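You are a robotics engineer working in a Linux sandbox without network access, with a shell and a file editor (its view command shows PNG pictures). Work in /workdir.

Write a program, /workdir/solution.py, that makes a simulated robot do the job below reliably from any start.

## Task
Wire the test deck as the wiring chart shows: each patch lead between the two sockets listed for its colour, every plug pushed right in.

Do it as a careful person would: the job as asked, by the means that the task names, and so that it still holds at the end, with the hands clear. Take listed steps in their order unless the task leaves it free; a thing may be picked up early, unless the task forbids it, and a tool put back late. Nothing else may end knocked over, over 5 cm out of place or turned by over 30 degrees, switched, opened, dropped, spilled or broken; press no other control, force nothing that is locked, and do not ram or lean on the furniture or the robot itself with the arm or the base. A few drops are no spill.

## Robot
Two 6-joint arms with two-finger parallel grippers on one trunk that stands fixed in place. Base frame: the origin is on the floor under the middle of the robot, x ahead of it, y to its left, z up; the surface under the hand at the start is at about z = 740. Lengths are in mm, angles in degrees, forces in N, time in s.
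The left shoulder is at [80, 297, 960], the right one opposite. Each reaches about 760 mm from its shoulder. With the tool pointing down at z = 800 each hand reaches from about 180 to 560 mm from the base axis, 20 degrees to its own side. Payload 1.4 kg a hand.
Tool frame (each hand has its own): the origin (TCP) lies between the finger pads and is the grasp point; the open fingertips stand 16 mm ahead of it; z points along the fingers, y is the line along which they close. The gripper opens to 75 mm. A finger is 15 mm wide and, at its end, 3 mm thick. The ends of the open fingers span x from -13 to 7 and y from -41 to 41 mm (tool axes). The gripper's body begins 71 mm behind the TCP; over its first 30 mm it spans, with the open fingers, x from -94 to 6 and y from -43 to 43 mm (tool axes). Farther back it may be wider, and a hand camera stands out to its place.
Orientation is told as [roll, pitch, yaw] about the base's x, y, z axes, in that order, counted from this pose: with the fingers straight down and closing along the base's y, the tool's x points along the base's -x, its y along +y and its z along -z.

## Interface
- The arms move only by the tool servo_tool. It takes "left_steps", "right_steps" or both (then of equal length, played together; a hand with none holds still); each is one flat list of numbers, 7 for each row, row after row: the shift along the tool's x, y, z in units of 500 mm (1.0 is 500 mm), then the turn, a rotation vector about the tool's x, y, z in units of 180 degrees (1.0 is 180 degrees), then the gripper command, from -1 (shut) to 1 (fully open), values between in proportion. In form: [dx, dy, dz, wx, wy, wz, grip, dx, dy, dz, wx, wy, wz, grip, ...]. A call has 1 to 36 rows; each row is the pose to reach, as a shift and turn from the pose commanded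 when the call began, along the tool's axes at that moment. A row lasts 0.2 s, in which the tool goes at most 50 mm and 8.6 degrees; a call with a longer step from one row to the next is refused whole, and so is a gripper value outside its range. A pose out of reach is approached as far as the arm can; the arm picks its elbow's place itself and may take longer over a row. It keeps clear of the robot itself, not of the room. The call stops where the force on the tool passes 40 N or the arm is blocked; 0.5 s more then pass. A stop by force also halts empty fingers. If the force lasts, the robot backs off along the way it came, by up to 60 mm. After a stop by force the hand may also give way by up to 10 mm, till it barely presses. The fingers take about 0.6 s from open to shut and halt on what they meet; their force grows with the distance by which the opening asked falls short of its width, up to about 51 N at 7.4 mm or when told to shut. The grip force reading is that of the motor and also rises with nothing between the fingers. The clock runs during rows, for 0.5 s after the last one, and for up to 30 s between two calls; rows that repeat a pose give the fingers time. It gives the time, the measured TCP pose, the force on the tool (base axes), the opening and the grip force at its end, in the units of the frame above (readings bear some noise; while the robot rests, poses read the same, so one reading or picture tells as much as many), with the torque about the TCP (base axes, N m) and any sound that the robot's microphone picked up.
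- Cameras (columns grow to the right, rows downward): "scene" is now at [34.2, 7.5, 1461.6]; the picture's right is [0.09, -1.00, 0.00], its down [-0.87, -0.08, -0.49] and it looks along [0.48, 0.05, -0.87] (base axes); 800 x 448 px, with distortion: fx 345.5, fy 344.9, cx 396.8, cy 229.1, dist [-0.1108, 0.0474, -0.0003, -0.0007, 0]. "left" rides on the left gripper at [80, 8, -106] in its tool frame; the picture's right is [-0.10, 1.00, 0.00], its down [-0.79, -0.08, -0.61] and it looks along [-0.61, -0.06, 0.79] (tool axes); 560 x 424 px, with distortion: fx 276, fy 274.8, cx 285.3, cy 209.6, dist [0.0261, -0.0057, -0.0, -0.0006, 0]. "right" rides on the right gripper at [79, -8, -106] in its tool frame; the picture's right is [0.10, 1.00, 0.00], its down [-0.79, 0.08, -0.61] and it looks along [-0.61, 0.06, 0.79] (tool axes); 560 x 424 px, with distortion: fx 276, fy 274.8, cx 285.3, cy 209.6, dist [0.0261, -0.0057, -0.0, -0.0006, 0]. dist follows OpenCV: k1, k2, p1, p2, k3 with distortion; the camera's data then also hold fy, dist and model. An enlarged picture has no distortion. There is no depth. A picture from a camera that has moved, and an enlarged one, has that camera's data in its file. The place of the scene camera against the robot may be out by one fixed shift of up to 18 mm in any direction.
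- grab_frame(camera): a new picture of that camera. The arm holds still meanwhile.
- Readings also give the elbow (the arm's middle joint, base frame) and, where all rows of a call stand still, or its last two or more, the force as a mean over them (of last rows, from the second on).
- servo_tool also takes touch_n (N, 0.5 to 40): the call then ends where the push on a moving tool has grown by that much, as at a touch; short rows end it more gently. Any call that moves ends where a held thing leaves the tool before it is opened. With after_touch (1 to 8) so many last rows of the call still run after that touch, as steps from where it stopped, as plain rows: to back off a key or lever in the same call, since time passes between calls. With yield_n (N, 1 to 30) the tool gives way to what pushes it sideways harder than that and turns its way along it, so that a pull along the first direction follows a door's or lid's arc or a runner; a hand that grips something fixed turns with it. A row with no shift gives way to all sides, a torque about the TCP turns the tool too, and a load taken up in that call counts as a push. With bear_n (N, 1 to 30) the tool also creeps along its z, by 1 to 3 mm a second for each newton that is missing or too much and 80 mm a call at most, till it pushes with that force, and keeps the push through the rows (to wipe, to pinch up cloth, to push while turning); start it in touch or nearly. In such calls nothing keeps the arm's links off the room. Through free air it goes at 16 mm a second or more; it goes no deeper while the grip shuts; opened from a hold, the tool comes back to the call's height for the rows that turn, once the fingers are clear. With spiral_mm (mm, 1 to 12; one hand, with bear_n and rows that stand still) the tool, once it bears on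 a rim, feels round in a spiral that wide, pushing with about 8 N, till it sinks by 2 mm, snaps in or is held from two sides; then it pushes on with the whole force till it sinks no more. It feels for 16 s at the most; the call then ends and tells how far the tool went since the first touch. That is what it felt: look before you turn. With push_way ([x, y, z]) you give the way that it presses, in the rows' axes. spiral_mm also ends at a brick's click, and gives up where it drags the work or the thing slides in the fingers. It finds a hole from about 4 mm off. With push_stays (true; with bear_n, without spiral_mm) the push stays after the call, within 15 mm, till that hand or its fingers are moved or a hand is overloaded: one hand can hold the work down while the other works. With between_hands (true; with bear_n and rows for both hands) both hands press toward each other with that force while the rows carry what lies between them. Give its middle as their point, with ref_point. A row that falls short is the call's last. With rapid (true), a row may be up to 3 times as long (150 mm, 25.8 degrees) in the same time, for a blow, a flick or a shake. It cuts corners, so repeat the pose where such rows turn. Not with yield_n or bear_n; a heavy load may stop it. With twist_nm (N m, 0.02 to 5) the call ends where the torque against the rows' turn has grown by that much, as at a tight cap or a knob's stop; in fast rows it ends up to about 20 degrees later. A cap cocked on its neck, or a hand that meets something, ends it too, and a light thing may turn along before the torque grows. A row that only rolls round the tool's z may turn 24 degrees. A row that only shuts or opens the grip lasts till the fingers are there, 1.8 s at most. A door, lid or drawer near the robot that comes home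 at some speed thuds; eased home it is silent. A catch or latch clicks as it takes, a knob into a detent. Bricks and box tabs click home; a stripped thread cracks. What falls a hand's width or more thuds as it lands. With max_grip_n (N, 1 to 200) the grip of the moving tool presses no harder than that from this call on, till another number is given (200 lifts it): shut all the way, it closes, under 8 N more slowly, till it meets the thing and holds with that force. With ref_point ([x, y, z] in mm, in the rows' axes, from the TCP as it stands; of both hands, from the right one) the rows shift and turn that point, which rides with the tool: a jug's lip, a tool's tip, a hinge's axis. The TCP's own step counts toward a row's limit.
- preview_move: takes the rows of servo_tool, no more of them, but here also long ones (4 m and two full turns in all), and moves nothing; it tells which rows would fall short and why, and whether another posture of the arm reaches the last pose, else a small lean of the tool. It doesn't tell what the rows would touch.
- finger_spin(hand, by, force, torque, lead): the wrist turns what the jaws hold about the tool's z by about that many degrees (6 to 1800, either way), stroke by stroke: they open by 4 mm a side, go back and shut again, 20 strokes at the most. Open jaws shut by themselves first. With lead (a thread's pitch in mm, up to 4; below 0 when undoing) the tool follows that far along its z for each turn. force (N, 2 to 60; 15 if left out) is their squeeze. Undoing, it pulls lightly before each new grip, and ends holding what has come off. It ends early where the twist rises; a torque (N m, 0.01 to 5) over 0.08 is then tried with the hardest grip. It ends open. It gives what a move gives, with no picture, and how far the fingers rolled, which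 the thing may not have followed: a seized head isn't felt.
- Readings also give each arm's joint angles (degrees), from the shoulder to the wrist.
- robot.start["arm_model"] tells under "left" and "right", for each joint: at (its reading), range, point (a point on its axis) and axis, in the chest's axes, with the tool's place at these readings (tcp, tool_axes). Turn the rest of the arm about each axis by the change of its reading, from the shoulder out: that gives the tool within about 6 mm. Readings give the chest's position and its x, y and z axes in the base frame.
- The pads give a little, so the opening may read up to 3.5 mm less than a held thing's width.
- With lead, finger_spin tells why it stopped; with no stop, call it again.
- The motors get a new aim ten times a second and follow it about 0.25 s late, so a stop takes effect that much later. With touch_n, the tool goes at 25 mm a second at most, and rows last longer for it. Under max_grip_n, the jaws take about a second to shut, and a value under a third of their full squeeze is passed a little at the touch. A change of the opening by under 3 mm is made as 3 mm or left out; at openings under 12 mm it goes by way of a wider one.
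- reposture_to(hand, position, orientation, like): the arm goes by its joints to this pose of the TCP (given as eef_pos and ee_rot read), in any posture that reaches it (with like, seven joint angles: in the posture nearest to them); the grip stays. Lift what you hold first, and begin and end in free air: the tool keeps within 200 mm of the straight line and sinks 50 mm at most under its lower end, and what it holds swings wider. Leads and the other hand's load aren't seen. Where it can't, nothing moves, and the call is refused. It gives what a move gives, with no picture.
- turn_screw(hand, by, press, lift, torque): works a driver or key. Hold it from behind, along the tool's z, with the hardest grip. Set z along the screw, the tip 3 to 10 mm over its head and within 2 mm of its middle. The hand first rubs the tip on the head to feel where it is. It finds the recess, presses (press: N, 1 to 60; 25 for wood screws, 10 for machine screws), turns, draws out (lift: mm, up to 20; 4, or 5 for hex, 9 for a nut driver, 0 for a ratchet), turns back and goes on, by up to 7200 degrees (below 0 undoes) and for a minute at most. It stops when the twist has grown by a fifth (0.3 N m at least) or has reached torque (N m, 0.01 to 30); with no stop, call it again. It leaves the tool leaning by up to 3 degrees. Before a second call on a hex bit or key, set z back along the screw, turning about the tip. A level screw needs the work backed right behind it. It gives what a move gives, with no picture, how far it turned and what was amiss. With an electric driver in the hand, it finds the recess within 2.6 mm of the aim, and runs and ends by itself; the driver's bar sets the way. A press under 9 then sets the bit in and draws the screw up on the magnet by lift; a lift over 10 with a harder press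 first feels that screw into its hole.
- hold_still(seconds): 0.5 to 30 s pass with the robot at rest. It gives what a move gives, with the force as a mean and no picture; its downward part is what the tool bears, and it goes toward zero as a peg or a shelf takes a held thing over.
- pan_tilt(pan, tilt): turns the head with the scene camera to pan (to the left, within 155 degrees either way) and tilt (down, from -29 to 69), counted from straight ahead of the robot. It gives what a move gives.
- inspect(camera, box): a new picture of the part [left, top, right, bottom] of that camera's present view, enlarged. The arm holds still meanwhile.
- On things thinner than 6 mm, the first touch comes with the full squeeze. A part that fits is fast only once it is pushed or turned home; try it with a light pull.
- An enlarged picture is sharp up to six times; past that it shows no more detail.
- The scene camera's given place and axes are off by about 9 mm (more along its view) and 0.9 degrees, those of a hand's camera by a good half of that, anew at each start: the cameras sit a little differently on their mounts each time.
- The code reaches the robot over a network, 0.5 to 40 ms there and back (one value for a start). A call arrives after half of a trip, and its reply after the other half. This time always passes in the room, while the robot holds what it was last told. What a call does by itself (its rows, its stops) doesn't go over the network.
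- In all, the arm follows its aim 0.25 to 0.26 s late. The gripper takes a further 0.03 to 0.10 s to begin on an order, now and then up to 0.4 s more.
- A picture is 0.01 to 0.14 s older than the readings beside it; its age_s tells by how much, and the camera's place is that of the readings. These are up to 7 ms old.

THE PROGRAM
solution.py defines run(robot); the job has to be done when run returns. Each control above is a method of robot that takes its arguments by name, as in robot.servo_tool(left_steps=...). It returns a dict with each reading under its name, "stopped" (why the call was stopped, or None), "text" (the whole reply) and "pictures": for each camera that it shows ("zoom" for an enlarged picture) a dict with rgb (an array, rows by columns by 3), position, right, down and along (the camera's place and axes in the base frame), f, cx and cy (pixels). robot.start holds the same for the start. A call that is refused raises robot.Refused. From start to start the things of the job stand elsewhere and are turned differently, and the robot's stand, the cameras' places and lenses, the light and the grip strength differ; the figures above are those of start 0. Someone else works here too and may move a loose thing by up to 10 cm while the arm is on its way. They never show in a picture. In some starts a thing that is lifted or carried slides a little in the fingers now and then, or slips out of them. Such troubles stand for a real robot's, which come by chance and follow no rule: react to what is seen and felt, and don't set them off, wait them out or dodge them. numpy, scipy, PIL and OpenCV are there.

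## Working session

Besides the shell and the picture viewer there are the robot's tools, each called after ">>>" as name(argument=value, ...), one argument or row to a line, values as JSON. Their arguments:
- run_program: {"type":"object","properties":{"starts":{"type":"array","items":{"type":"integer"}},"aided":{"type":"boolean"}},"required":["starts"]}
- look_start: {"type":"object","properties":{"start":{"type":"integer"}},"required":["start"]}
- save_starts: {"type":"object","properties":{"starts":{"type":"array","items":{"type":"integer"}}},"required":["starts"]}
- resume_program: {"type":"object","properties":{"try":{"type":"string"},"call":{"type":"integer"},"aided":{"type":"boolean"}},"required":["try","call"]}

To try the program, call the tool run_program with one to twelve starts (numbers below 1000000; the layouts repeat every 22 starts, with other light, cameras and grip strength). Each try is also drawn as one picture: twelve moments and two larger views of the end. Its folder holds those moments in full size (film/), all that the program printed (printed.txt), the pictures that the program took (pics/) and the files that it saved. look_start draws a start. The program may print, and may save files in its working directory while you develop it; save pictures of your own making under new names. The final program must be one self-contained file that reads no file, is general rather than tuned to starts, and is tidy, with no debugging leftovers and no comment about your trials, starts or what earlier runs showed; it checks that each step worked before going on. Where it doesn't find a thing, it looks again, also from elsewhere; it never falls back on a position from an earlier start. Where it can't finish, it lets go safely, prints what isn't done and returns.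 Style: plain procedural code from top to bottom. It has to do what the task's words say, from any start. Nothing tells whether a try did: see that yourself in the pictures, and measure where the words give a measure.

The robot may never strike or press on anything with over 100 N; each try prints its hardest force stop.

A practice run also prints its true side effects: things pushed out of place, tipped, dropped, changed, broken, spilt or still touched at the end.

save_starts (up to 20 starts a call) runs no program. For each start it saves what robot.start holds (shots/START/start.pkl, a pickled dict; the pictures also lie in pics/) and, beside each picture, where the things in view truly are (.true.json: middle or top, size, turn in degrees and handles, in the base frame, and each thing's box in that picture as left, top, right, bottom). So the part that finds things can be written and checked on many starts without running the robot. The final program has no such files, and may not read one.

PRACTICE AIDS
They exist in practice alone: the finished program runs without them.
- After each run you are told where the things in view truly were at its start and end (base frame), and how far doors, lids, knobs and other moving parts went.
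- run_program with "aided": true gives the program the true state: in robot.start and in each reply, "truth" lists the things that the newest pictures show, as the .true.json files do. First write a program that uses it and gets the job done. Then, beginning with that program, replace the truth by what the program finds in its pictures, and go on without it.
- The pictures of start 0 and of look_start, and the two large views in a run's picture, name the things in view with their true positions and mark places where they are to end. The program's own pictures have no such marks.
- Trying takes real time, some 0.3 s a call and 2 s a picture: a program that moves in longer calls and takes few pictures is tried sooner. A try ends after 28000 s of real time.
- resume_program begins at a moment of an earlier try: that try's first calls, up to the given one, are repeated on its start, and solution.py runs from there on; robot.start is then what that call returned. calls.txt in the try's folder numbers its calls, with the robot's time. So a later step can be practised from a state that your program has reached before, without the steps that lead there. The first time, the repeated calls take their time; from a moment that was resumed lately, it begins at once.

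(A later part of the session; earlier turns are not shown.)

View /workdir/dev/m0.png

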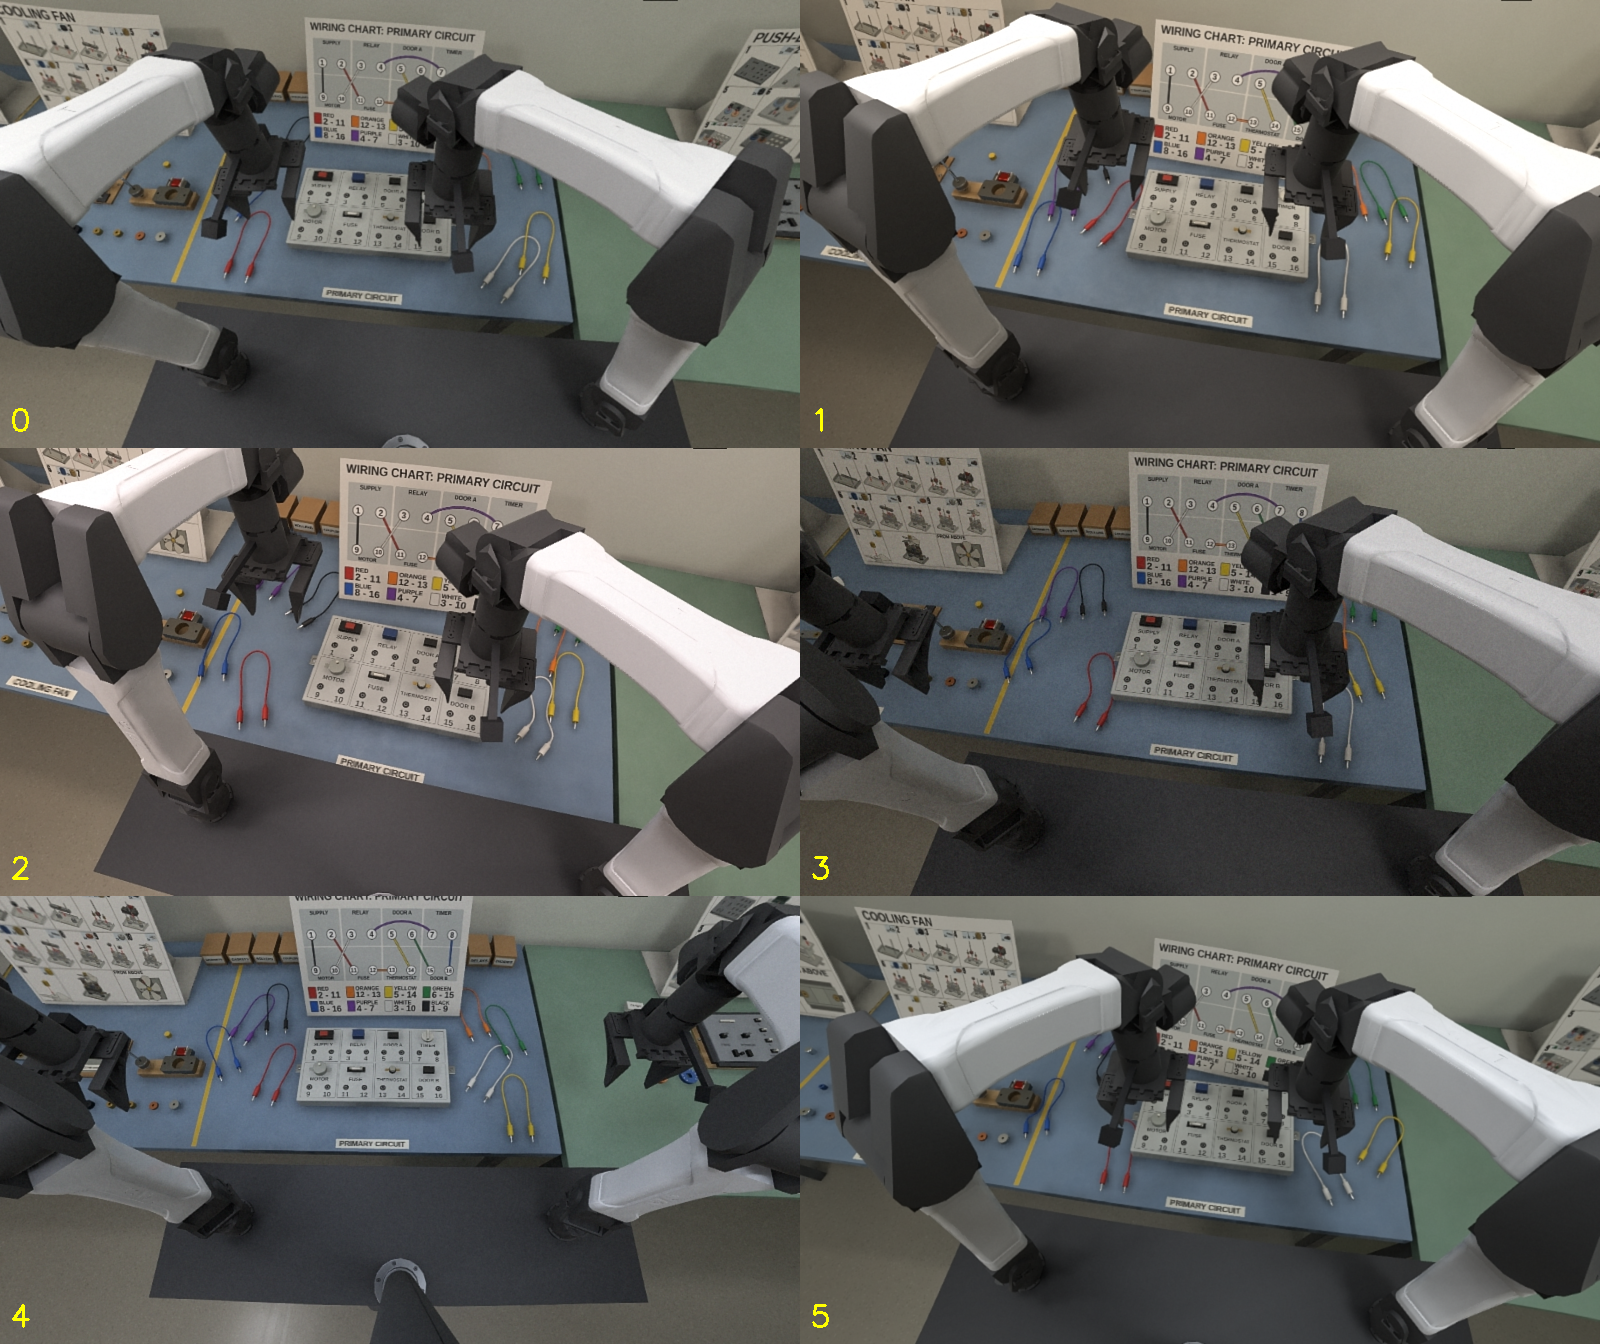

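View /workdir/dev/m1.png

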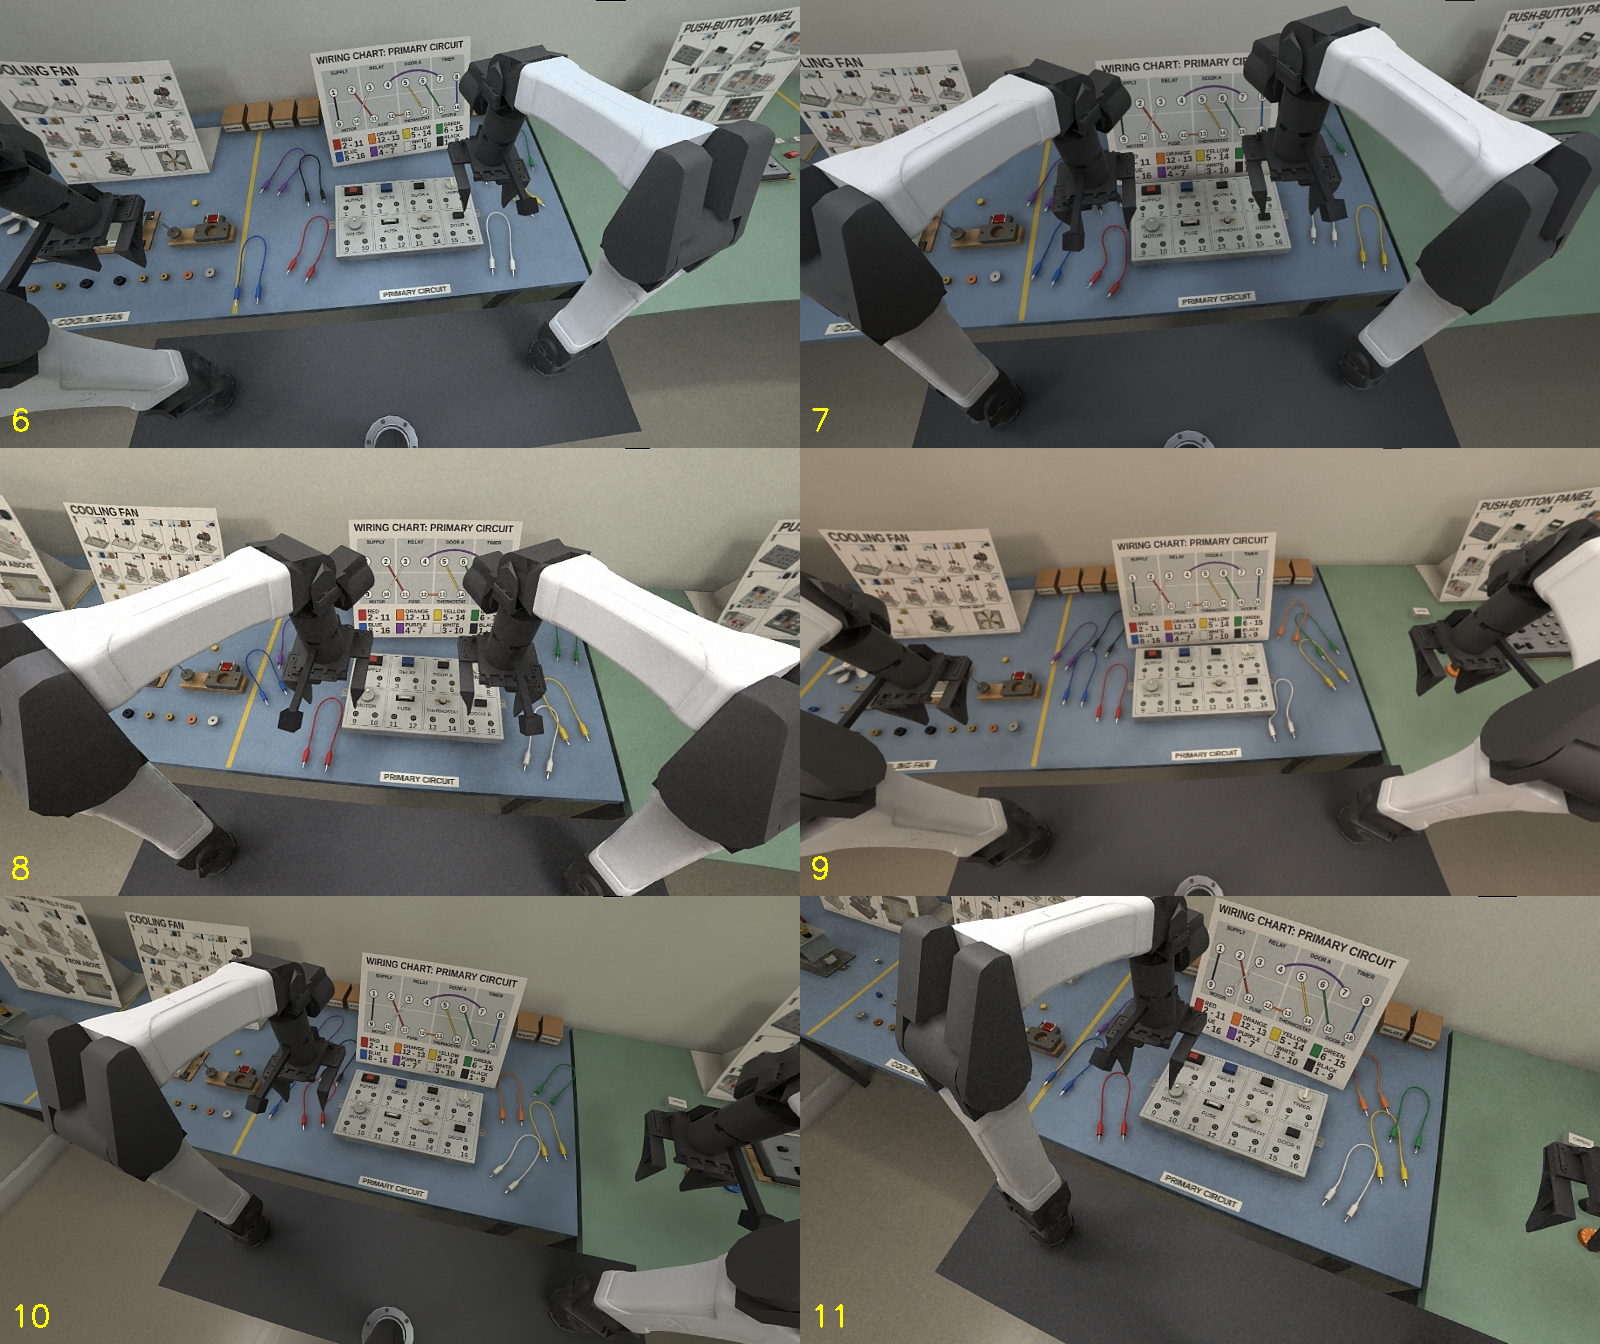

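View /workdir/dev/m2.png

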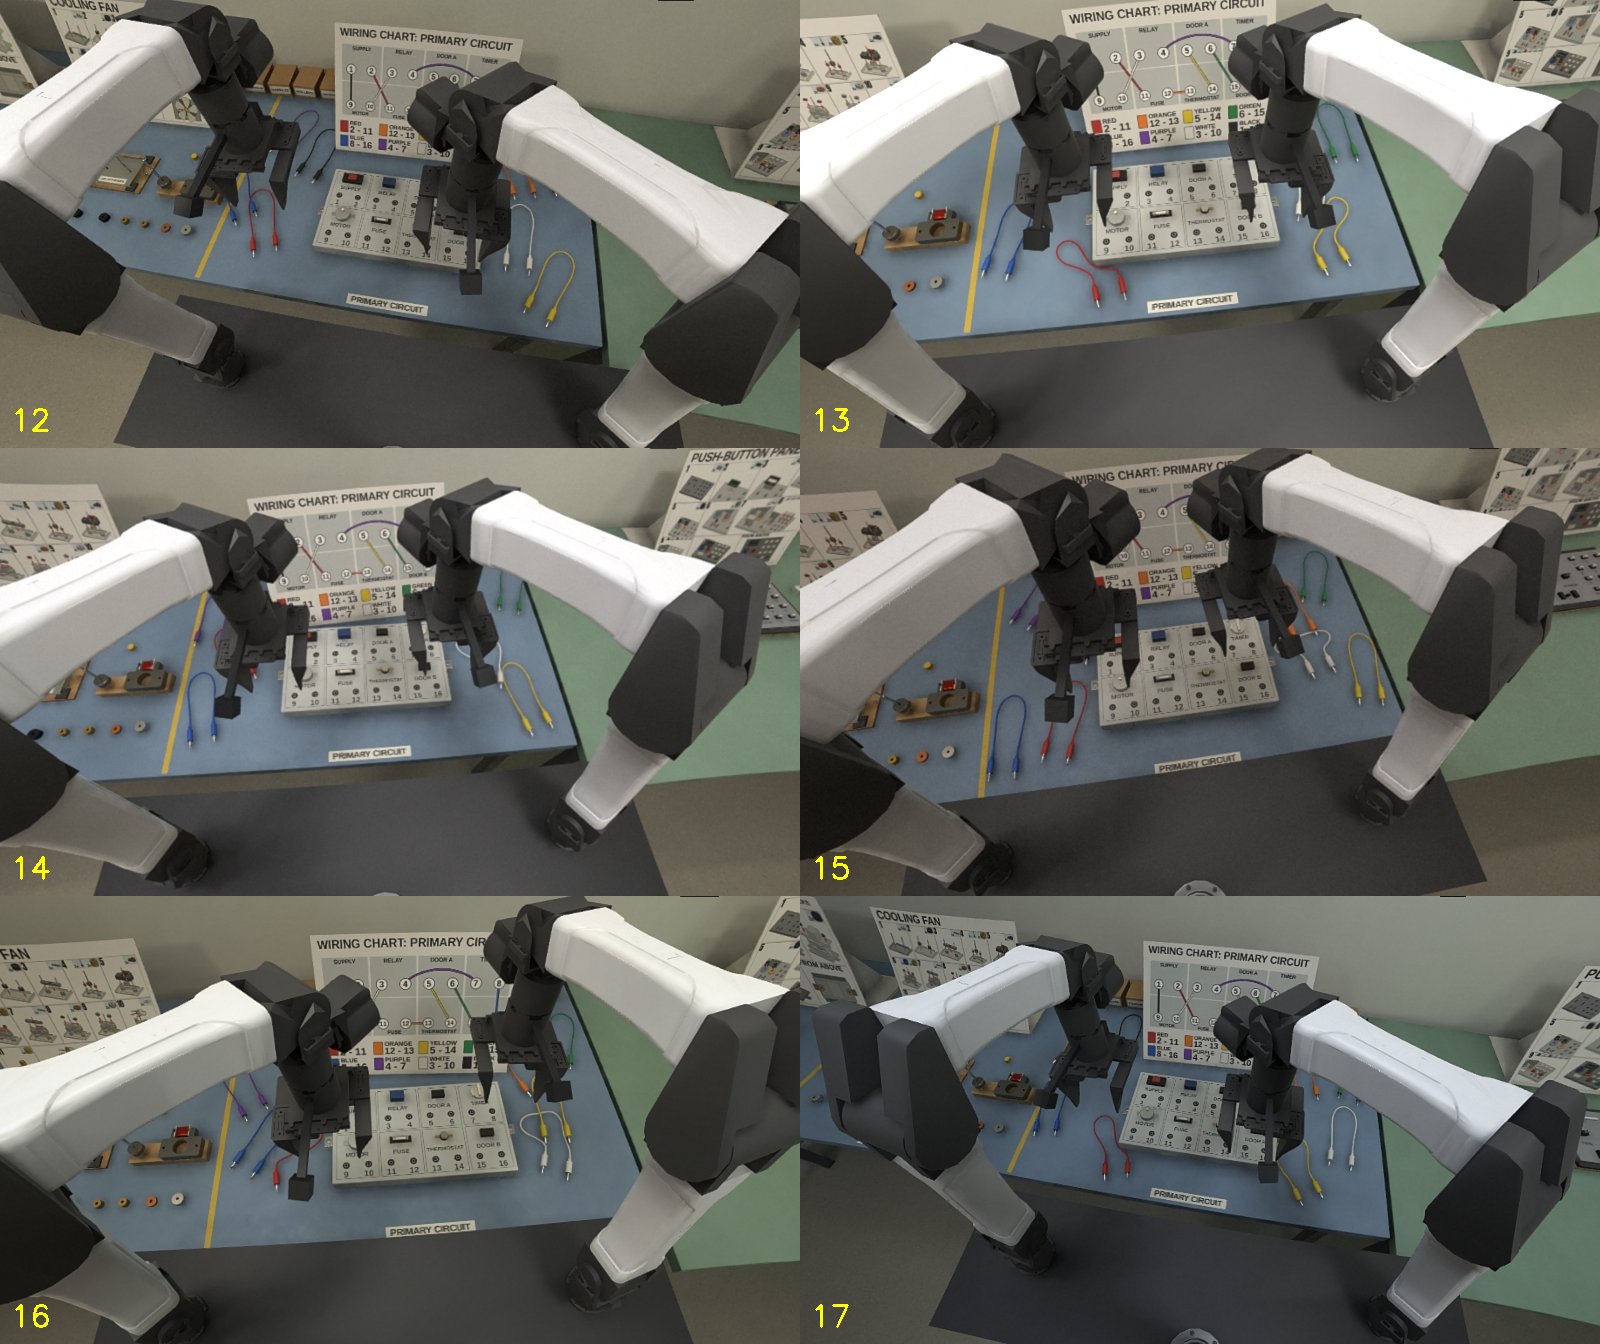

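View /workdir/dev/m3.png

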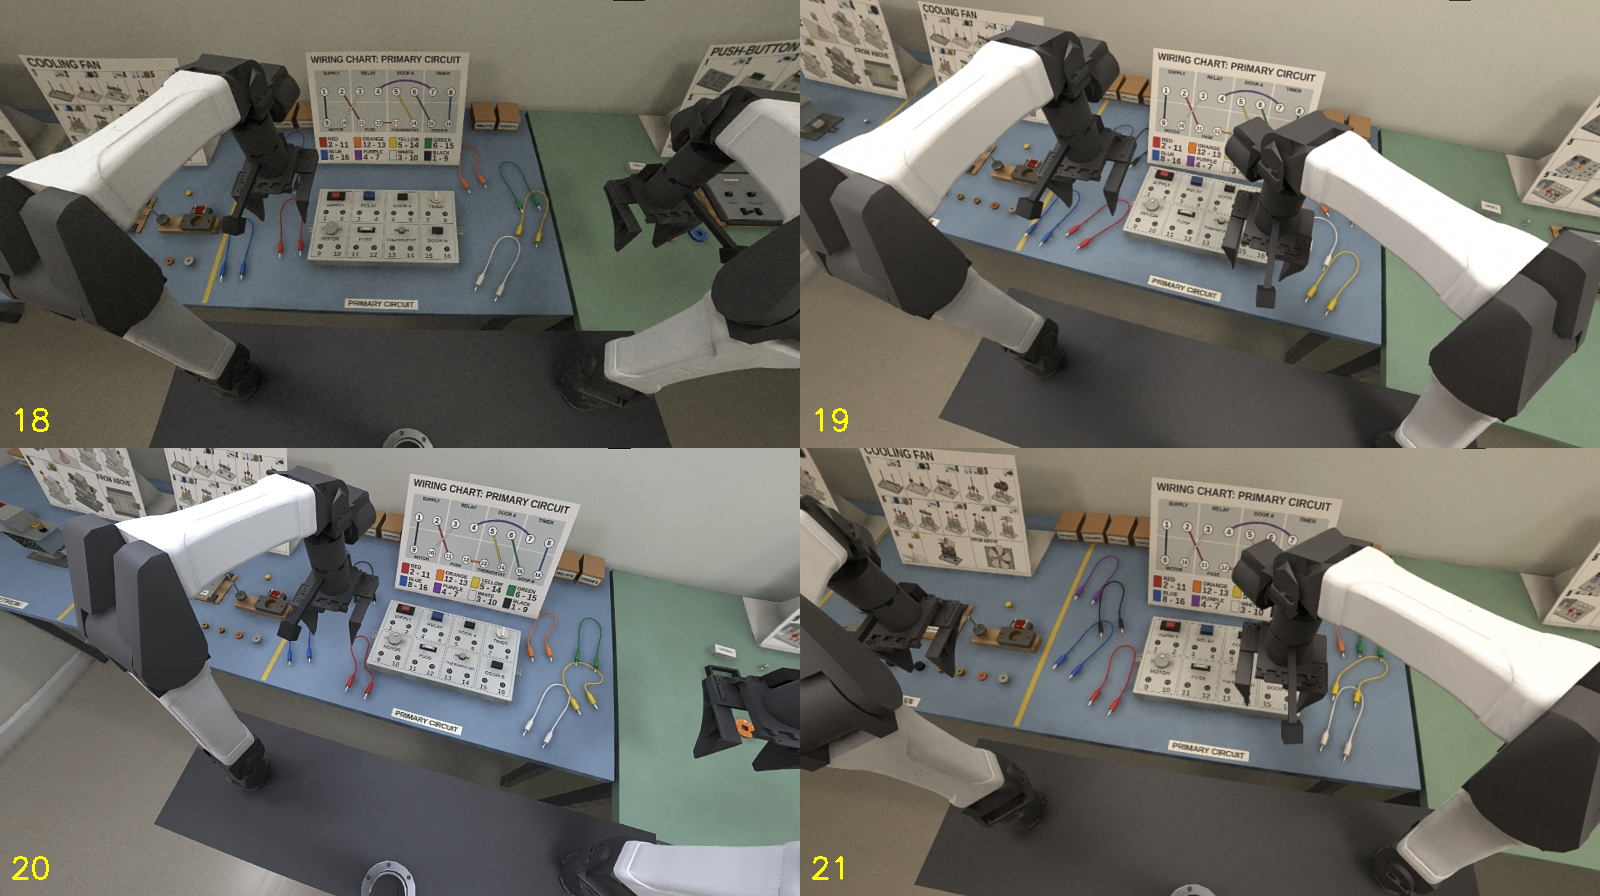

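```bash
cd /workdir; python3 - <<'E'
import json,glob,pickle
for i in range(22):
    th={}
    for c in ['scene','left','right']:
        for t in json.load(open(f'shots/{i}/pics/000_{c}.true.json'))['things']:
            th[(t['name'],tuple(t['centre']))]=t
    s=pickle.load(open(f'shots/{i}/start.pkl','rb'))
    print(i, s['left_eef_pos'], s['left_ee_rot'], s['right_eef_pos'], s['right_ee_rot'], s['head pan, tilt'], s['chest position'])
    print('   ', '; '.join(f"{k[0].split()[0]} {int(k[1][0])},{int(k[1][1])},{int(k[1][2])} y{t.get('yaw'):.0f}" for k,t in sorted(th.items()) if 'plug' in k[0]))
    o=[t for k,t in th.items() if 'plug' not in k[0] and 'lead' not in k[0]]
    if o: print(o)
E
```

```text
0 [297.7, 257.1, 974.2] [-0.6, 0.0, -0.1] [270.7, -27.7, 976.2] [0.6, 0.1, 0.3] [5.4, 60.9] [0.1, 0.1, 960.0]
    blue 416,436,746 y-113; blue 436,484,746 y-113; purple 527,523,746 y-82; purple 534,471,746 y-82; red 270,371,746 y-94; red 273,423,746 y-94; white 273,-193,746 y-126; white 303,-151,746 y-126; yellow 327,-282,746 y-104; yellow 345,-230,746 y-105
1 [342.6, 196.8, 975.5] [0.3, -0.2, -0.1] [318.1, -102.7, 975.3] [-0.1, -0.4, 0.3] [8.9, 60.3] [-0.2, 0.1, 960.0]
    blue 289,420,746 y-87; blue 291,368,746 y-88; purple 418,392,746 y-80; purple 427,341,746 y-80; red 370,253,746 y-120; red 396,297,746 y-120; white 301,-245,746 y-94; white 305,-193,746 y-94; yellow 429,-394,746 y-103; yellow 441,-343,746 y-103
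2 [351.8, 267.5, 975.0] [-0.6, -0.6, -0.1] [267.2, -59.3, 975.6] [0.0, -0.5, 0.3] [12.8, 62.2] [-0.1, -0.1, 959.8]
    blue 309,492,746 y-72; blue 325,443,746 y-72; purple 550,412,746 y-103; purple 562,462,746 y-103; red 230,366,746 y-70; red 248,317,746 y-70; white 298,-240,746 y-121; white 325,-196,746 y-121; yellow 382,-304,746 y-93; yellow 386,-252,746 y-93
3 [221.1, 501.4, 973.1] [0.6, 0.0, 0.3] [265.6, -65.2, 975.3] [0.0, -0.4, 0.3] [8.3, 61.2] [0.1, -0.2, 959.7]
    blue 368,496,746 y-58; blue 396,452,746 y-58; purple 540,471,746 y-87; purple 543,419,746 y-87; red 287,258,746 y-106; red 301,308,746 y-106; white 274,-232,746 y-96; white 279,-181,746 y-96; yellow 417,-262,746 y-74; yellow 431,-312,746 y-74
4 [220.3, 508.6, 1001.0] [0.7, 0.1, 0.1] [294.2, -409.6, 972.6] [-0.5, 0.4, -0.1] [0.4, 68.8] [-0.0, -0.1, 959.9]
    blue 427,469,746 y-61; blue 451,423,746 y-61; purple 535,411,746 y-110; purple 552,459,746 y-110; red 359,310,746 y-104; red 371,360,746 y-104; white 374,-217,746 y-123; white 402,-174,746 y-123; yellow 276,-313,746 y-90; yellow 276,-261,746 y-90
5 [305.8, 132.2, 975.2] [-0.3, 0.0, -0.1] [309.7, -125.9, 975.4] [-0.1, -0.5, 0.3] [7.2, 61.0] [-0.0, -0.0, 960.1]
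    blue 367,469,746 y-72; blue 383,419,746 y-72; purple 632,344,746 y-110; purple 649,393,746 y-110; red 272,247,746 y-89; red 273,195,746 y-89; white 302,-249,746 y-67; white 323,-297,746 y-67; yellow 381,-380,746 y-121; yellow 408,-336,746 y-121
6 [277.2, 446.5, 973.8] [0.6, 0.2, 0.2] [333.6, -210.2, 975.5] [0.5, -0.2, 0.0] [-5.5, 62.1] [0.1, 0.1, 960.1]
    blue 272,288,746 y-91; blue 273,340,746 y-91; purple 572,251,746 y-118; purple 586,301,746 y-117; red 311,165,746 y-117; red 335,211,746 y-117; white 281,-335,746 y-100; white 290,-284,746 y-100; yellow 435,-422,746 y-56; yellow 465,-465,746 y-56
7 [315.4, 112.5, 975.2] [0.2, -0.4, -0.2] [286.2, -174.4, 1031.8] [1.0, -0.9, 0.1] [-5.4, 61.0] [0.0, 0.0, 959.9]
    blue 324,273,746 y-111; blue 342,322,746 y-110; purple 527,311,746 y-113; purple 548,358,746 y-113; red 283,142,746 y-125; red 313,185,746 y-125; white 367,-387,746 y-104; white 379,-337,746 y-103; yellow 294,-492,746 y-104; yellow 306,-441,746 y-104
8 [303.8, 134.2, 975.5] [-0.1, 0.3, -0.1] [304.8, -134.0, 975.4] [0.5, -0.1, 0.4] [4.7, 57.5] [-0.0, 0.2, 960.1]
    blue 411,359,746 y-52; blue 443,318,746 y-52; purple 522,348,746 y-81; purple 530,297,746 y-81; red 267,168,746 y-93; red 269,220,746 y-93; white 287,-322,746 y-107; white 302,-272,746 y-108; yellow 368,-371,746 y-72; yellow 381,-423,746 y-76
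9 [264.3, 464.9, 973.8] [0.7, -0.1, 0.2] [262.6, -460.5, 1008.9] [-0.6, -0.1, -0.2] [-3.1, 60.6] [0.2, -0.0, 959.9]
    blue 412,287,746 y-97; blue 418,338,746 y-97; purple 526,344,746 y-117; purple 550,390,746 y-117; red 359,189,746 y-96; red 364,241,746 y-96; white 290,-205,746 y-83; white 295,-256,746 y-84; yellow 421,-394,746 y-66; yellow 442,-442,746 y-66
10 [303.9, 251.9, 974.1] [-0.1, -0.1, 0.1] [292.6, -416.0, 974.7] [-0.5, 0.0, -0.2] [13.5, 60.7] [0.1, -0.2, 960.1]
    black 522,295,746 y-95; black 526,346,746 y-95; blue 374,439,746 y-97; blue 380,491,746 y-97; red 364,343,746 y-70; red 382,294,746 y-70; white 310,-218,746 y-128; white 342,-177,746 y-128; yellow 421,-298,746 y-73; yellow 436,-347,746 y-73
11 [317.1, 235.9, 975.3] [-0.6, -0.6, 0.0] [303.6, -394.3, 972.3] [-0.6, 0.3, -0.2] [22.3, 61.9] [-0.1, 0.2, 960.1]
    blue 351,493,746 y-97; blue 358,544,746 y-97; purple 531,457,746 y-98; purple 538,508,746 y-98; red 282,365,746 y-66; red 303,318,746 y-66; white 315,-176,746 y-108; white 331,-126,746 y-108; yellow 420,-217,746 y-74; yellow 435,-267,746 y-74
12 [291.1, 265.0, 1022.9] [-0.6, -0.1, -0.1] [270.0, -43.4, 997.1] [0.0, -0.3, 0.3] [9.5, 60.8] [-0.0, -0.1, 959.9]
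    blue 389,464,746 y-52; blue 420,423,746 y-52; purple 604,388,746 y-105; purple 618,438,746 y-105; red 323,389,746 y-66; red 344,341,746 y-66; white 380,-229,746 y-93; white 383,-178,746 y-93; yellow 271,-274,746 y-114; yellow 292,-227,746 y-114
13 [311.5, 118.7, 975.7] [-0.6, -0.2, -0.1] [293.9, -157.5, 975.9] [0.7, -0.3, 0.3] [-6.1, 62.7] [0.2, 0.0, 960.1]
    blue 348,318,746 y-104; blue 361,368,746 y-104; purple 614,246,746 y-90; purple 615,300,746 y-89; red 277,145,746 y-79; red 286,94,746 y-79; white 397,-326,746 y-107; white 413,-276,746 y-107; yellow 288,-296,746 y-75; yellow 302,-346,746 y-75
14 [299.1, 148.6, 975.0] [-0.1, -0.2, -0.1] [311.3, -122.1, 975.6] [-0.1, -0.5, 0.3] [-4.3, 62.4] [0.3, 0.2, 959.9]
    blue 305,399,746 y-79; blue 315,348,746 y-79; purple 560,365,746 y-84; purple 565,432,746 y-93; red 437,325,746 y-63; red 460,279,746 y-65; white 394,-295,746 y-99; white 403,-243,746 y-99; yellow 275,-330,746 y-76; yellow 287,-380,746 y-76
15 [259.5, 85.1, 1018.4] [-0.7, 0.0, -0.1] [310.3, -126.3, 975.8] [-0.1, -0.7, 0.2] [-9.0, 63.2] [-0.0, -0.1, 960.1]
    blue 236,324,746 y-94; blue 240,375,746 y-94; purple 581,304,746 y-119; purple 607,349,746 y-119; red 251,215,746 y-104; red 264,265,746 y-104; white 360,-310,746 y-81; white 368,-361,746 y-81; yellow 275,-449,746 y-102; yellow 286,-399,746 y-102
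16 [263.7, 68.4, 975.5] [-0.6, 0.0, -0.3] [337.9, -204.1, 975.6] [0.6, -0.4, 0.1] [-4.3, 61.6] [0.0, -0.1, 959.9]
    blue 341,257,746 y-120; blue 367,302,746 y-120; purple 479,304,746 y-60; purple 505,259,746 y-60; red 314,214,746 y-84; red 320,163,746 y-84; white 291,-380,746 y-112; white 310,-332,746 y-112; yellow 373,-401,746 y-94; yellow 377,-349,746 y-94
17 [314.7, 239.2, 974.7] [0.1, -0.4, 0.0] [268.6, -41.5, 976.3] [0.6, 0.1, 0.3] [8.4, 60.8] [0.2, 0.2, 960.1]
    blue 354,471,746 y-79; blue 364,420,746 y-79; purple 563,451,746 y-112; purple 582,499,746 y-112; red 275,265,746 y-76; red 287,215,746 y-76; white 392,-303,746 y-98; white 399,-251,746 y-98; yellow 288,-176,746 y-61; yellow 313,-221,746 y-61
18 [321.2, 229.1, 1000.3] [0.0, -0.1, 0.0] [292.6, -415.0, 973.8] [-0.3, 0.1, -0.2] [0.5, 60.9] [-0.1, 0.0, 960.0]
    black 576,328,746 y-87; blue 310,466,746 y-86; blue 314,414,746 y-86; purple 645,336,746 y-86; red 377,330,746 y-80; red 386,278,746 y-80; white 276,-211,746 y-120; white 302,-166,746 y-120; yellow 420,-330,746 y-113; yellow 440,-282,746 y-113
19 [289.2, 267.1, 1028.7] [-0.4, 0.1, 0.1] [272.7, -27.2, 975.2] [-0.1, -0.5, 0.3] [15.6, 58.3] [-0.2, 0.0, 959.9]
    blue 327,486,746 y-103; blue 338,537,746 y-103; purple 604,451,746 y-109; purple 621,500,746 y-109; red 338,386,746 y-122; red 365,430,746 y-119; white 441,-198,746 y-106; white 455,-149,746 y-106; yellow 332,-215,746 y-113; yellow 352,-167,746 y-113
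20 [327.3, 220.8, 974.6] [-0.2, -0.2, 0.1] [275.9, -441.8, 1004.1] [-0.7, 0.2, -0.1] [16.8, 63.5] [0.1, -0.0, 959.9]
    black 591,301,746 y-66; black 612,253,746 y-66; blue 359,401,746 y-65; blue 382,355,746 y-65; red 330,172,746 y-95; red 334,223,746 y-95; white 328,-269,746 y-111; white 346,-220,746 y-111; yellow 435,-332,746 y-57; yellow 462,-374,746 y-58
21 [239.1, 492.1, 973.4] [0.5, 0.0, 0.2] [263.5, -74.6, 975.5] [0.0, -0.5, 0.3] [9.4, 61.5] [0.0, 0.0, 960.0]
    blue 381,350,746 y-113; blue 401,398,746 y-113; purple 609,368,746 y-100; purple 618,419,746 y-100; red 309,237,746 y-107; red 324,286,746 y-107; white 285,-275,746 y-108; white 301,-226,746 y-108; yellow 413,-303,746 y-103; yellow 425,-253,746 y-103
```

```bash
cd /workdir; cat > dev/lib0.py <<'E'
import time, pickle, numpy as np, cv2
from scipy.spatial.transform import Rotation as Rot
R0=np.diag([-1.,1.,-1.])
def pose_of(r,h):
    return np.array(r[h+'_eef_pos'],float), Rot.from_euler('xyz',r[h+'_ee_rot'],degrees=True).as_matrix()@R0
def ori(roll,pitch,yaw):
    return Rot.from_euler('xyz',[roll,pitch,yaw],degrees=True).as_matrix()@R0
class S: pass
def init(robot):
    S.robot=robot; S.r=robot.start
    S.cmd={h:pose_of(S.r,h) for h in('left','right')}
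    S.grip={h:1. for h in('left','right')}
    S.n=0
def show(r,h):
    print(' t=%.1f'%r['time_s'],h,r[h+'_eef_pos'],r[h+'_ee_rot'],'F',r[h+'_contact_force'],'op',r[h+'_opening'],'gf',r[h+'_gripper_force'],'j',r[h+'_joint angles'],r['stopped'])
def move(h,p,R=None,g=None,step=35,astep=7,hold=0,**kw):
    p0,Ra=S.cmd[h]; p=np.array(p,float)
    if R is None:R=Ra
    if g is None:g=S.grip[h]
    w=Rot.from_matrix(Ra.T@R).as_rotvec(); d=Ra.T@(p-p0)
    n=int(max(1,np.ceil(np.linalg.norm(d)/step),np.ceil(np.degrees(np.linalg.norm(w))/astep)))
    rows=[]
    for i in list(range(1,n+1))+[n]*hold:
        rows+=list(d*i/n/500)+list(w*i/n/np.pi)+[g]
    t=time.time()
    r=S.robot.servo_tool(**{h+'_steps':[float(x) for x in rows]},**kw)
    S.cmd[h]=(p,R);S.grip[h]=g;S.r=r
    print('move',h,p.round(1),'n',n,'real %.2f'%(time.time()-t)); show(r,h)
    return r
def keep(r,name):
    d={k:v for k,v in r.items() if k!='pictures'}
    d['pictures']={c:dict(p) for c,p in r['pictures'].items()}
    pickle.dump(d,open(name+'.pkl','wb'))
E
cat dev/lib0.py > solution.py; cat >> solution.py <<'E'
def run(robot):
    init(robot)
    t=time.time()
    r=robot.inspect(camera='scene',box=[280,110,480,222]); keep(r,'z_deck'); print(r['text'], time.time()-t)
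    r=robot.inspect(camera='scene',box=[280,0,480,130]); keep(r,'z_chart')
    r=robot.inspect(camera='scene',box=[190,70,320,220]); keep(r,'z_left')
    r=move('left',[330,340,900],ori(0,0,0),hold=2)
    print(r['text']); print(list(r.keys()), list(r['pictures'].keys())); print(r.get('truth'))
    r=robot.grab_frame(camera='left'); keep(r,'l1'); print(r['text'])
    r=move('left',[365,335,800],ori(0,0,0),hold=2)
    r=robot.grab_frame(camera='left'); keep(r,'l2')
    r=robot.inspect(camera='left',box=[200,50,400,250]); keep(r,'l2z')
    r=move('left',[365,335,900],ori(0,0,0),hold=2)
    r=move('left',[430,100,900],ori(0,20,0),hold=2)
    r=robot.grab_frame(camera='left'); keep(r,'l3')
    r=move('left',[430,100,900],ori(0,40,0),hold=2)
    r=robot.grab_frame(camera='left'); keep(r,'l4')
    r=move('left',[430,100,900],ori(0,-40,0),g=-0.68,hold=2)
    r=robot.grab_frame(camera='left'); keep(r,'l5')
    r=move('right',[430,-100,900],ori(0,0,90),g=-0.68,hold=2)
    r=robot.grab_frame(camera='right'); keep(r,'r1')
    r=robot.grab_frame(camera='scene'); keep(r,'s1')
E
```

```text
(no output)
```

>>> run_program(
  starts=[4],
  aided=true,
)

```text
start 4: the program ran to its end; ended at 15 s after 18 calls; force stops 0; side effects: none; picture: runs/004_start4/film.png
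truly, at the start (base frame, mm): blue patch lead middle [523.0, 492.0, 743.0]; blue banana plug middle [427.0, 469.0, 746.0], turned -61.0 degrees; blue banana plug middle [451.0, 423.0, 746.0], turned -61.0 degrees; red patch lead middle [458.0, 313.0, 743.0]; red banana plug middle [371.0, 360.0, 746.0], turned -104.0 degrees; red banana plug middle [359.0, 310.0, 746.0], turned -104.0 degrees; white patch lead middle [469.0, -248.0, 743.0]; white banana plug middle [402.0, -174.0, 746.0], turned -123.0 degrees; white banana plug middle [374.0, -217.0, 746.0], turned -123.0 degrees; yellow patch lead middle [372.0, -286.0, 743.0]; yellow banana plug middle [276.0, -261.0, 746.0], turned -90.0 degrees; yellow banana plug middle [276.0, -313.0, 746.0], turned -90.0 degrees; purple patch lead middle [634.0, 402.0, 743.0]; purple banana plug middle [552.0, 459.0, 746.0], turned -110.0 degrees; purple banana plug middle [535.0, 411.0, 746.0], turned -110.0 degrees; black patch lead middle [670.0, 353.0, 744.0]
truly, at the end (base frame, mm): blue patch lead middle [523.0, 492.0, 743.0]; red patch lead middle [458.0, 313.0, 743.0]; red banana plug middle [371.0, 360.0, 746.0], turned -104.0 degrees; red banana plug middle [359.0, 310.0, 746.0], turned -104.0 degrees; white patch lead middle [469.0, -248.0, 743.0]; white banana plug middle [402.0, -174.0, 746.0], turned -123.0 degrees; white banana plug middle [374.0, -217.0, 746.0], turned -123.0 degrees; yellow patch lead middle [372.0, -286.0, 743.0]; yellow banana plug middle [276.0, -261.0, 746.0], turned -90.0 degrees; yellow banana plug middle [276.0, -313.0, 746.0], turned -90.0 degrees; purple patch lead middle [634.0, 402.0, 743.0]; purple banana plug middle [552.0, 459.0, 746.0], turned -110.0 degrees; purple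 banana plug middle [535.0, 411.0, 746.0], turned -110.0 degrees; black patch lead middle [670.0, 353.0, 744.0]; black banana plug middle [572.0, 366.0, 746.0], turned -84.0 degrees; black banana plug middle [578.0, 315.0, 746.0], turned -82.0 degrees
, -174.0, 746.0], 'size': [12.0, 12.0, 50.0], 'yaw': -123.0, 'tilt': 90, 'foot_top_z': [740.0, 752.0]}, {'name': 'white banana plug', 'centre': [374.0, -217.0, 746.0], 'size': [12.0, 12.0, 50.0], 'yaw': -123.0, 'tilt': 90, 'foot_top_z': [740.0, 752.0]}, {'name': 'yellow patch lead', 'centre': [372.0, -286.0, 743.0], 'corners': [[299.0, -261.0, 746.0], [299.0, -313.0, 746.0], [426.0, -305.0, 742.0], [426.0, -267.0, 742.0]], 'top_z': 746.0}, {'name': 'yellow banana plug', 'centre': [276.0, -261.0, 746.0], 'size': [12.0, 12.0, 50.0], 'yaw': -90.0, 'tilt': 90, 'foot_top_z': [740.0, 752.0]}, {'name': 'yellow banana plug', 'centre': [276.0, -313.0, 746.0], 'size': [12.0, 12.0, 50.0], 'yaw': -90.0, 'tilt': 90, 'foot_top_z': [740.0, 752.0]}, {'name': 'purple patch lead', 'centre': [634.0, 402.0, 743.0], 'corners': [[556.0, 403.0, 746.0], [677.0, 366.0, 742.0], [690.0, 402.0, 742.0], [574.0, 451.0, 746.0]], 'top_z': 746.0}, {'name': 'purple banana plug', 'centre': [552.0, 459.0, 746.0], 'size': [12.0, 12.0, 50.0], 'yaw': -110.0, 'tilt': 90, 'foot_top_z': [740.0, 752.0]}, {'name': 'purple banana plug', 'centre': [535.0, 411.0, 746.0], 'size': [12.0, 12.0, 50.0], 'yaw': -110.0, 'tilt': 90, 'foot_top_z': [740.0, 752.0]}, {'name': 'black patch lead', 'centre': [670.0, 353.0, 744.0], 'corners': [[594.0, 369.0, 746.0], [600.0, 318.0, 746.0], [725.0, 342.0, 742.0], [721.0, 379.0, 744.0]], 'top_z': 746.0}]
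taken
move left [365. 335. 800.] n 4 real 0.84
 t=4.2 left [365.5, 334.3, 804.9] [0.0, -0.4, 0.0] F [-0.3, -0.2, 0.5] op 74.9 gf 0.1 j [-5.6, 28.2, 0.0, 111.3, 40.2, 90.0, -5.7] None
move left [365. 335. 900.] n 3 real 0.78
 t=5.7 left [364.0, 333.2, 894.5] [-0.1, 0.9, 0.2] F [-1.3, -0.2, -1.2] op 74.9 gf 0.0 j [-5.5, 20.4, 0.0, 100.3, 60.2, 90.0, -5.3] None
move left [430. 100. 900.] n 7 real 1.14
 t=7.5 left [418.0, 163.8, 899.0] [-0.6, 11.7, -0.3] F [-3.7, 1.7, -0.6] op 74.9 gf 0.0 j [17.2, 48.4, 0.0, 57.6, 85.1, 86.0, 16.6] None
move left [430. 100. 900.] n 3 real 0.41
 t=8.2 left [421.5, 162.3, 896.2] [-0.8, 11.5, -0.3] F [-3.2, 0.9, -0.9] op 74.9 gf 0.0 j [17.2, 49.3, 0.0, 56.5, 85.0, 85.9, 16.6] None
move left [430. 100. 900.] n 12 real 1.58
 t=11.5 left [410.6, 163.6, 901.4] [-1.4, -65.0, 1.5] F [0.8, -0.3, 0.5] op 12.2 gf 0.0 j [31.9, -1.6, 0.0, 149.9, -29.6, 118.5, 15.3] None
move right [ 430. -100.  900.] n 13 real 1.69
 t=15.1 right [429.5, -101.0, 903.7] [-0.3, -0.4, 89.4] F [-3.3, -1.4, -0.1] op 12.5 gf 0.1 j [33.3, 39.8, 0.0, 68.1, 71.6, 89.9, -56.1] None
```

```bash
cd /workdir; ls -R runs/004_start4 | head -80; cut -c1-600 runs/004_start4/printed.txt; cat runs/004_start4/calls.txt | cut -c1-200
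```

```text
runs/004_start4:
calls.txt
film
film.png
l1.pkl
l2.pkl
l2z.pkl
l3.pkl
l4.pkl
l5.pkl
pics
printed.txt
r1.pkl
s1.pkl
solution.py
z_chart.pkl
z_deck.pkl
z_left.pkl

runs/004_start4/film:
00_0s.png
01_0s.png
02_6s.png
03_6s.png
04_6s.png
05_12s.png
06_12s.png
07_15s.png
08_15s.png
09_15s.png
10_15s.png
11_15s.png

runs/004_start4/pics:
000_left.json
000_left.png
000_right.json
000_right.png
000_scene.json
000_scene.png
001_zoom.json
001_zoom.png
002_zoom.json
002_zoom.png
003_zoom.json
003_zoom.png
005_left.json
005_left.png
007_left.json
007_left.png
008_zoom.json
008_zoom.png
012_left.json
012_left.png
014_left.json
014_left.png
017_left.json
017_left.png
019_right.json
019_right.png
020_scene.json
020_scene.png
3.88 times; it has an f, cx and cy of its own 0.7414824962615967
move left [330. 340. 900.] n 7 real 1.10
 t=2.5 left [326.4, 339.7, 901.2] [0.0, 0.2, 0.0] F [-2.0, 0.6, -0.5] op 74.9 gf 0.0 j [-7.3, 11.7, 0.0, 109.8, 58.6, 90.0, -7.3] None
time_s: 2.5
left_eef_pos: [326.4, 339.7, 901.2]
left_ee_rot: [0.0, 0.2, 0.0]
left_contact_force: [-2.0, 0.6, -0.5]
left_mean force: [-1.66, -0.28, -0.17]
left_moment: [-0.01, 0.01, -0.04]
left_opening: 74.9
left_gripper_force: 0.0
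left_joint angles: [-7.3, 11.7, 0.0, 109.8, 58.6, 90.0, -7.3]
left_elbow: [133.1, 309.1, 1218.0]
right_eef_pos: [294.1, -409.6, 972.5]
right_ee_rot: [-0.6, 0.4, -0.1]
right_contact_force: [-0.5, -0.6, -0.4]
right_mean force: [-0.15, 0.42, -0.09]
right_moment: [-0.04, 0.01, 0.01]
right_opening: 74.9
right_gripper_force: 0.0
right_joint angles: [-21.1, 6.0, 0.0, 100.0, 74.1, 90.7, -21.1]
right_elbow: [104.1, -317.1, 1223.0]
left joints allow a turn about the tool's z of: [110.0, -130.0]
chest position: [-0.0, -0.1, 959.9]
chest axes: [[1.0, 0.0, 0.0], [0.0, 1.0, 0.0], [0.0, 0.0, 1.0]]
head pan, tilt: [0.4, 68.8]
['stopped', 'text', 'time_s', 'left_eef_pos', 'left_ee_rot', 'left_contact_force', 'left_mean force', 'left_moment', 'left_opening', 'left_gripper_force', 'left_joint angles', 'left_elbow', 'right_eef_pos', 'right_ee_rot', 'right_contact_force', 'right_mean force', 'right_moment', 'right_opening', 'right_gripper_force', 'right_joint angles', 'right_elbow', "left joints allow a turn about the tool's z of", 'chest position', 'chest axes', 'head pan, tilt', 'truth', 'pictures'] []
[{'name': 'blue patch lead', 'centre': [523.0, 492.0, 743.0], 'corners': [[447.0, 480.0, 746.0], [472.0, 434.0, 746.0], [579.0, 501.0, 742.0], [561.0, 534.0, 742.0]], 'top_z': 746.0}, {'name': 'blue banana plug', 'centre': [427.0, 469.0, 746.0], 'size': [12.0, 12.0, 50.0], 'yaw': -61.0, 'tilt': 90, 'foot_top_z': [740.0, 752.0]}, {'name': 'blue banana plug', 'centre': [451.0, 423.0, 746.0], 'size': [12.0, 12.0, 50.0], 'yaw': -61.0, 'tilt': 90, 'foot_top_z': [740.0, 752.0]}, {'name': 'red patch lead', 'centre': [458.0, 313.0, 743.0], 'corners': [[381.0, 305.0, 746.0], [506.0, 281.0, 742.0], [515
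taken
move left [365. 335. 800.] n 4 real 0.84
 t=4.2 left [365.5, 334.3, 804.9] [0.0, -0.4, 0.0] F [-0.3, -0.2, 0.5] op 74.9 gf 0.1 j [-5.6, 28.2, 0.0, 111.3, 40.2, 90.0, -5.7] None
move left [365. 335. 900.] n 3 real 0.78
 t=5.7 left [364.0, 333.2, 894.5] [-0.1, 0.9, 0.2] F [-1.3, -0.2, -1.2] op 74.9 gf 0.0 j [-5.5, 20.4, 0.0, 100.3, 60.2, 90.0, -5.3] None
move left [430. 100. 900.] n 7 real 1.14
 t=7.5 left [418.0, 163.8, 899.0] [-0.6, 11.7, -0.3] F [-3.7, 1.7, -0.6] op 74.9 gf 0.0 j [17.2, 48.4, 0.0, 57.6, 85.1, 86.0, 16.6] None
move left [430. 100. 900.] n 3 real 0.41
 t=8.2 left [421.5, 162.3, 896.2] [-0.8, 11.5, -0.3] F [-3.2, 0.9, -0.9] op 74.9 gf 0.0 j [17.2, 49.3, 0.0, 56.5, 85.0, 85.9, 16.6] None
move left [430. 100. 900.] n 12 real 1.58
 t=11.5 left [410.6, 163.6, 901.4] [-1.4, -65.0, 1.5] F [0.8, -0.3, 0.5] op 12.2 gf 0.0 j [31.9, -1.6, 0.0, 149.9, -29.6, 118.5, 15.3] None
move right [ 430. -100.  900.] n 13 real 1.69
 t=15.1 right [429.5, -101.0, 903.7] [-0.3, -0.4, 89.4] F [-3.3, -1.4, -0.1] op 12.5 gf 0.1 j [33.3, 39.8, 0.0, 68.1, 71.6, 89.9, -56.1] None
1 0.1 s inspect
2 0.1 s inspect
3 0.1 s inspect
4 2.5 s servo_tool
5 2.5 s grab_frame
6 4.2 s servo_tool
7 4.2 s grab_frame
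8 4.2 s inspect
9 5.7 s servo_tool
10 7.5 s servo_tool
11 7.5 s grab_frame
12 8.2 s servo_tool
13 8.2 s grab_frame
14 11.5 s servo_tool
15 11.5 s grab_frame
16 15.1 s servo_tool
17 15.1 s grab_frame
18 15.1 s grab_frame
```

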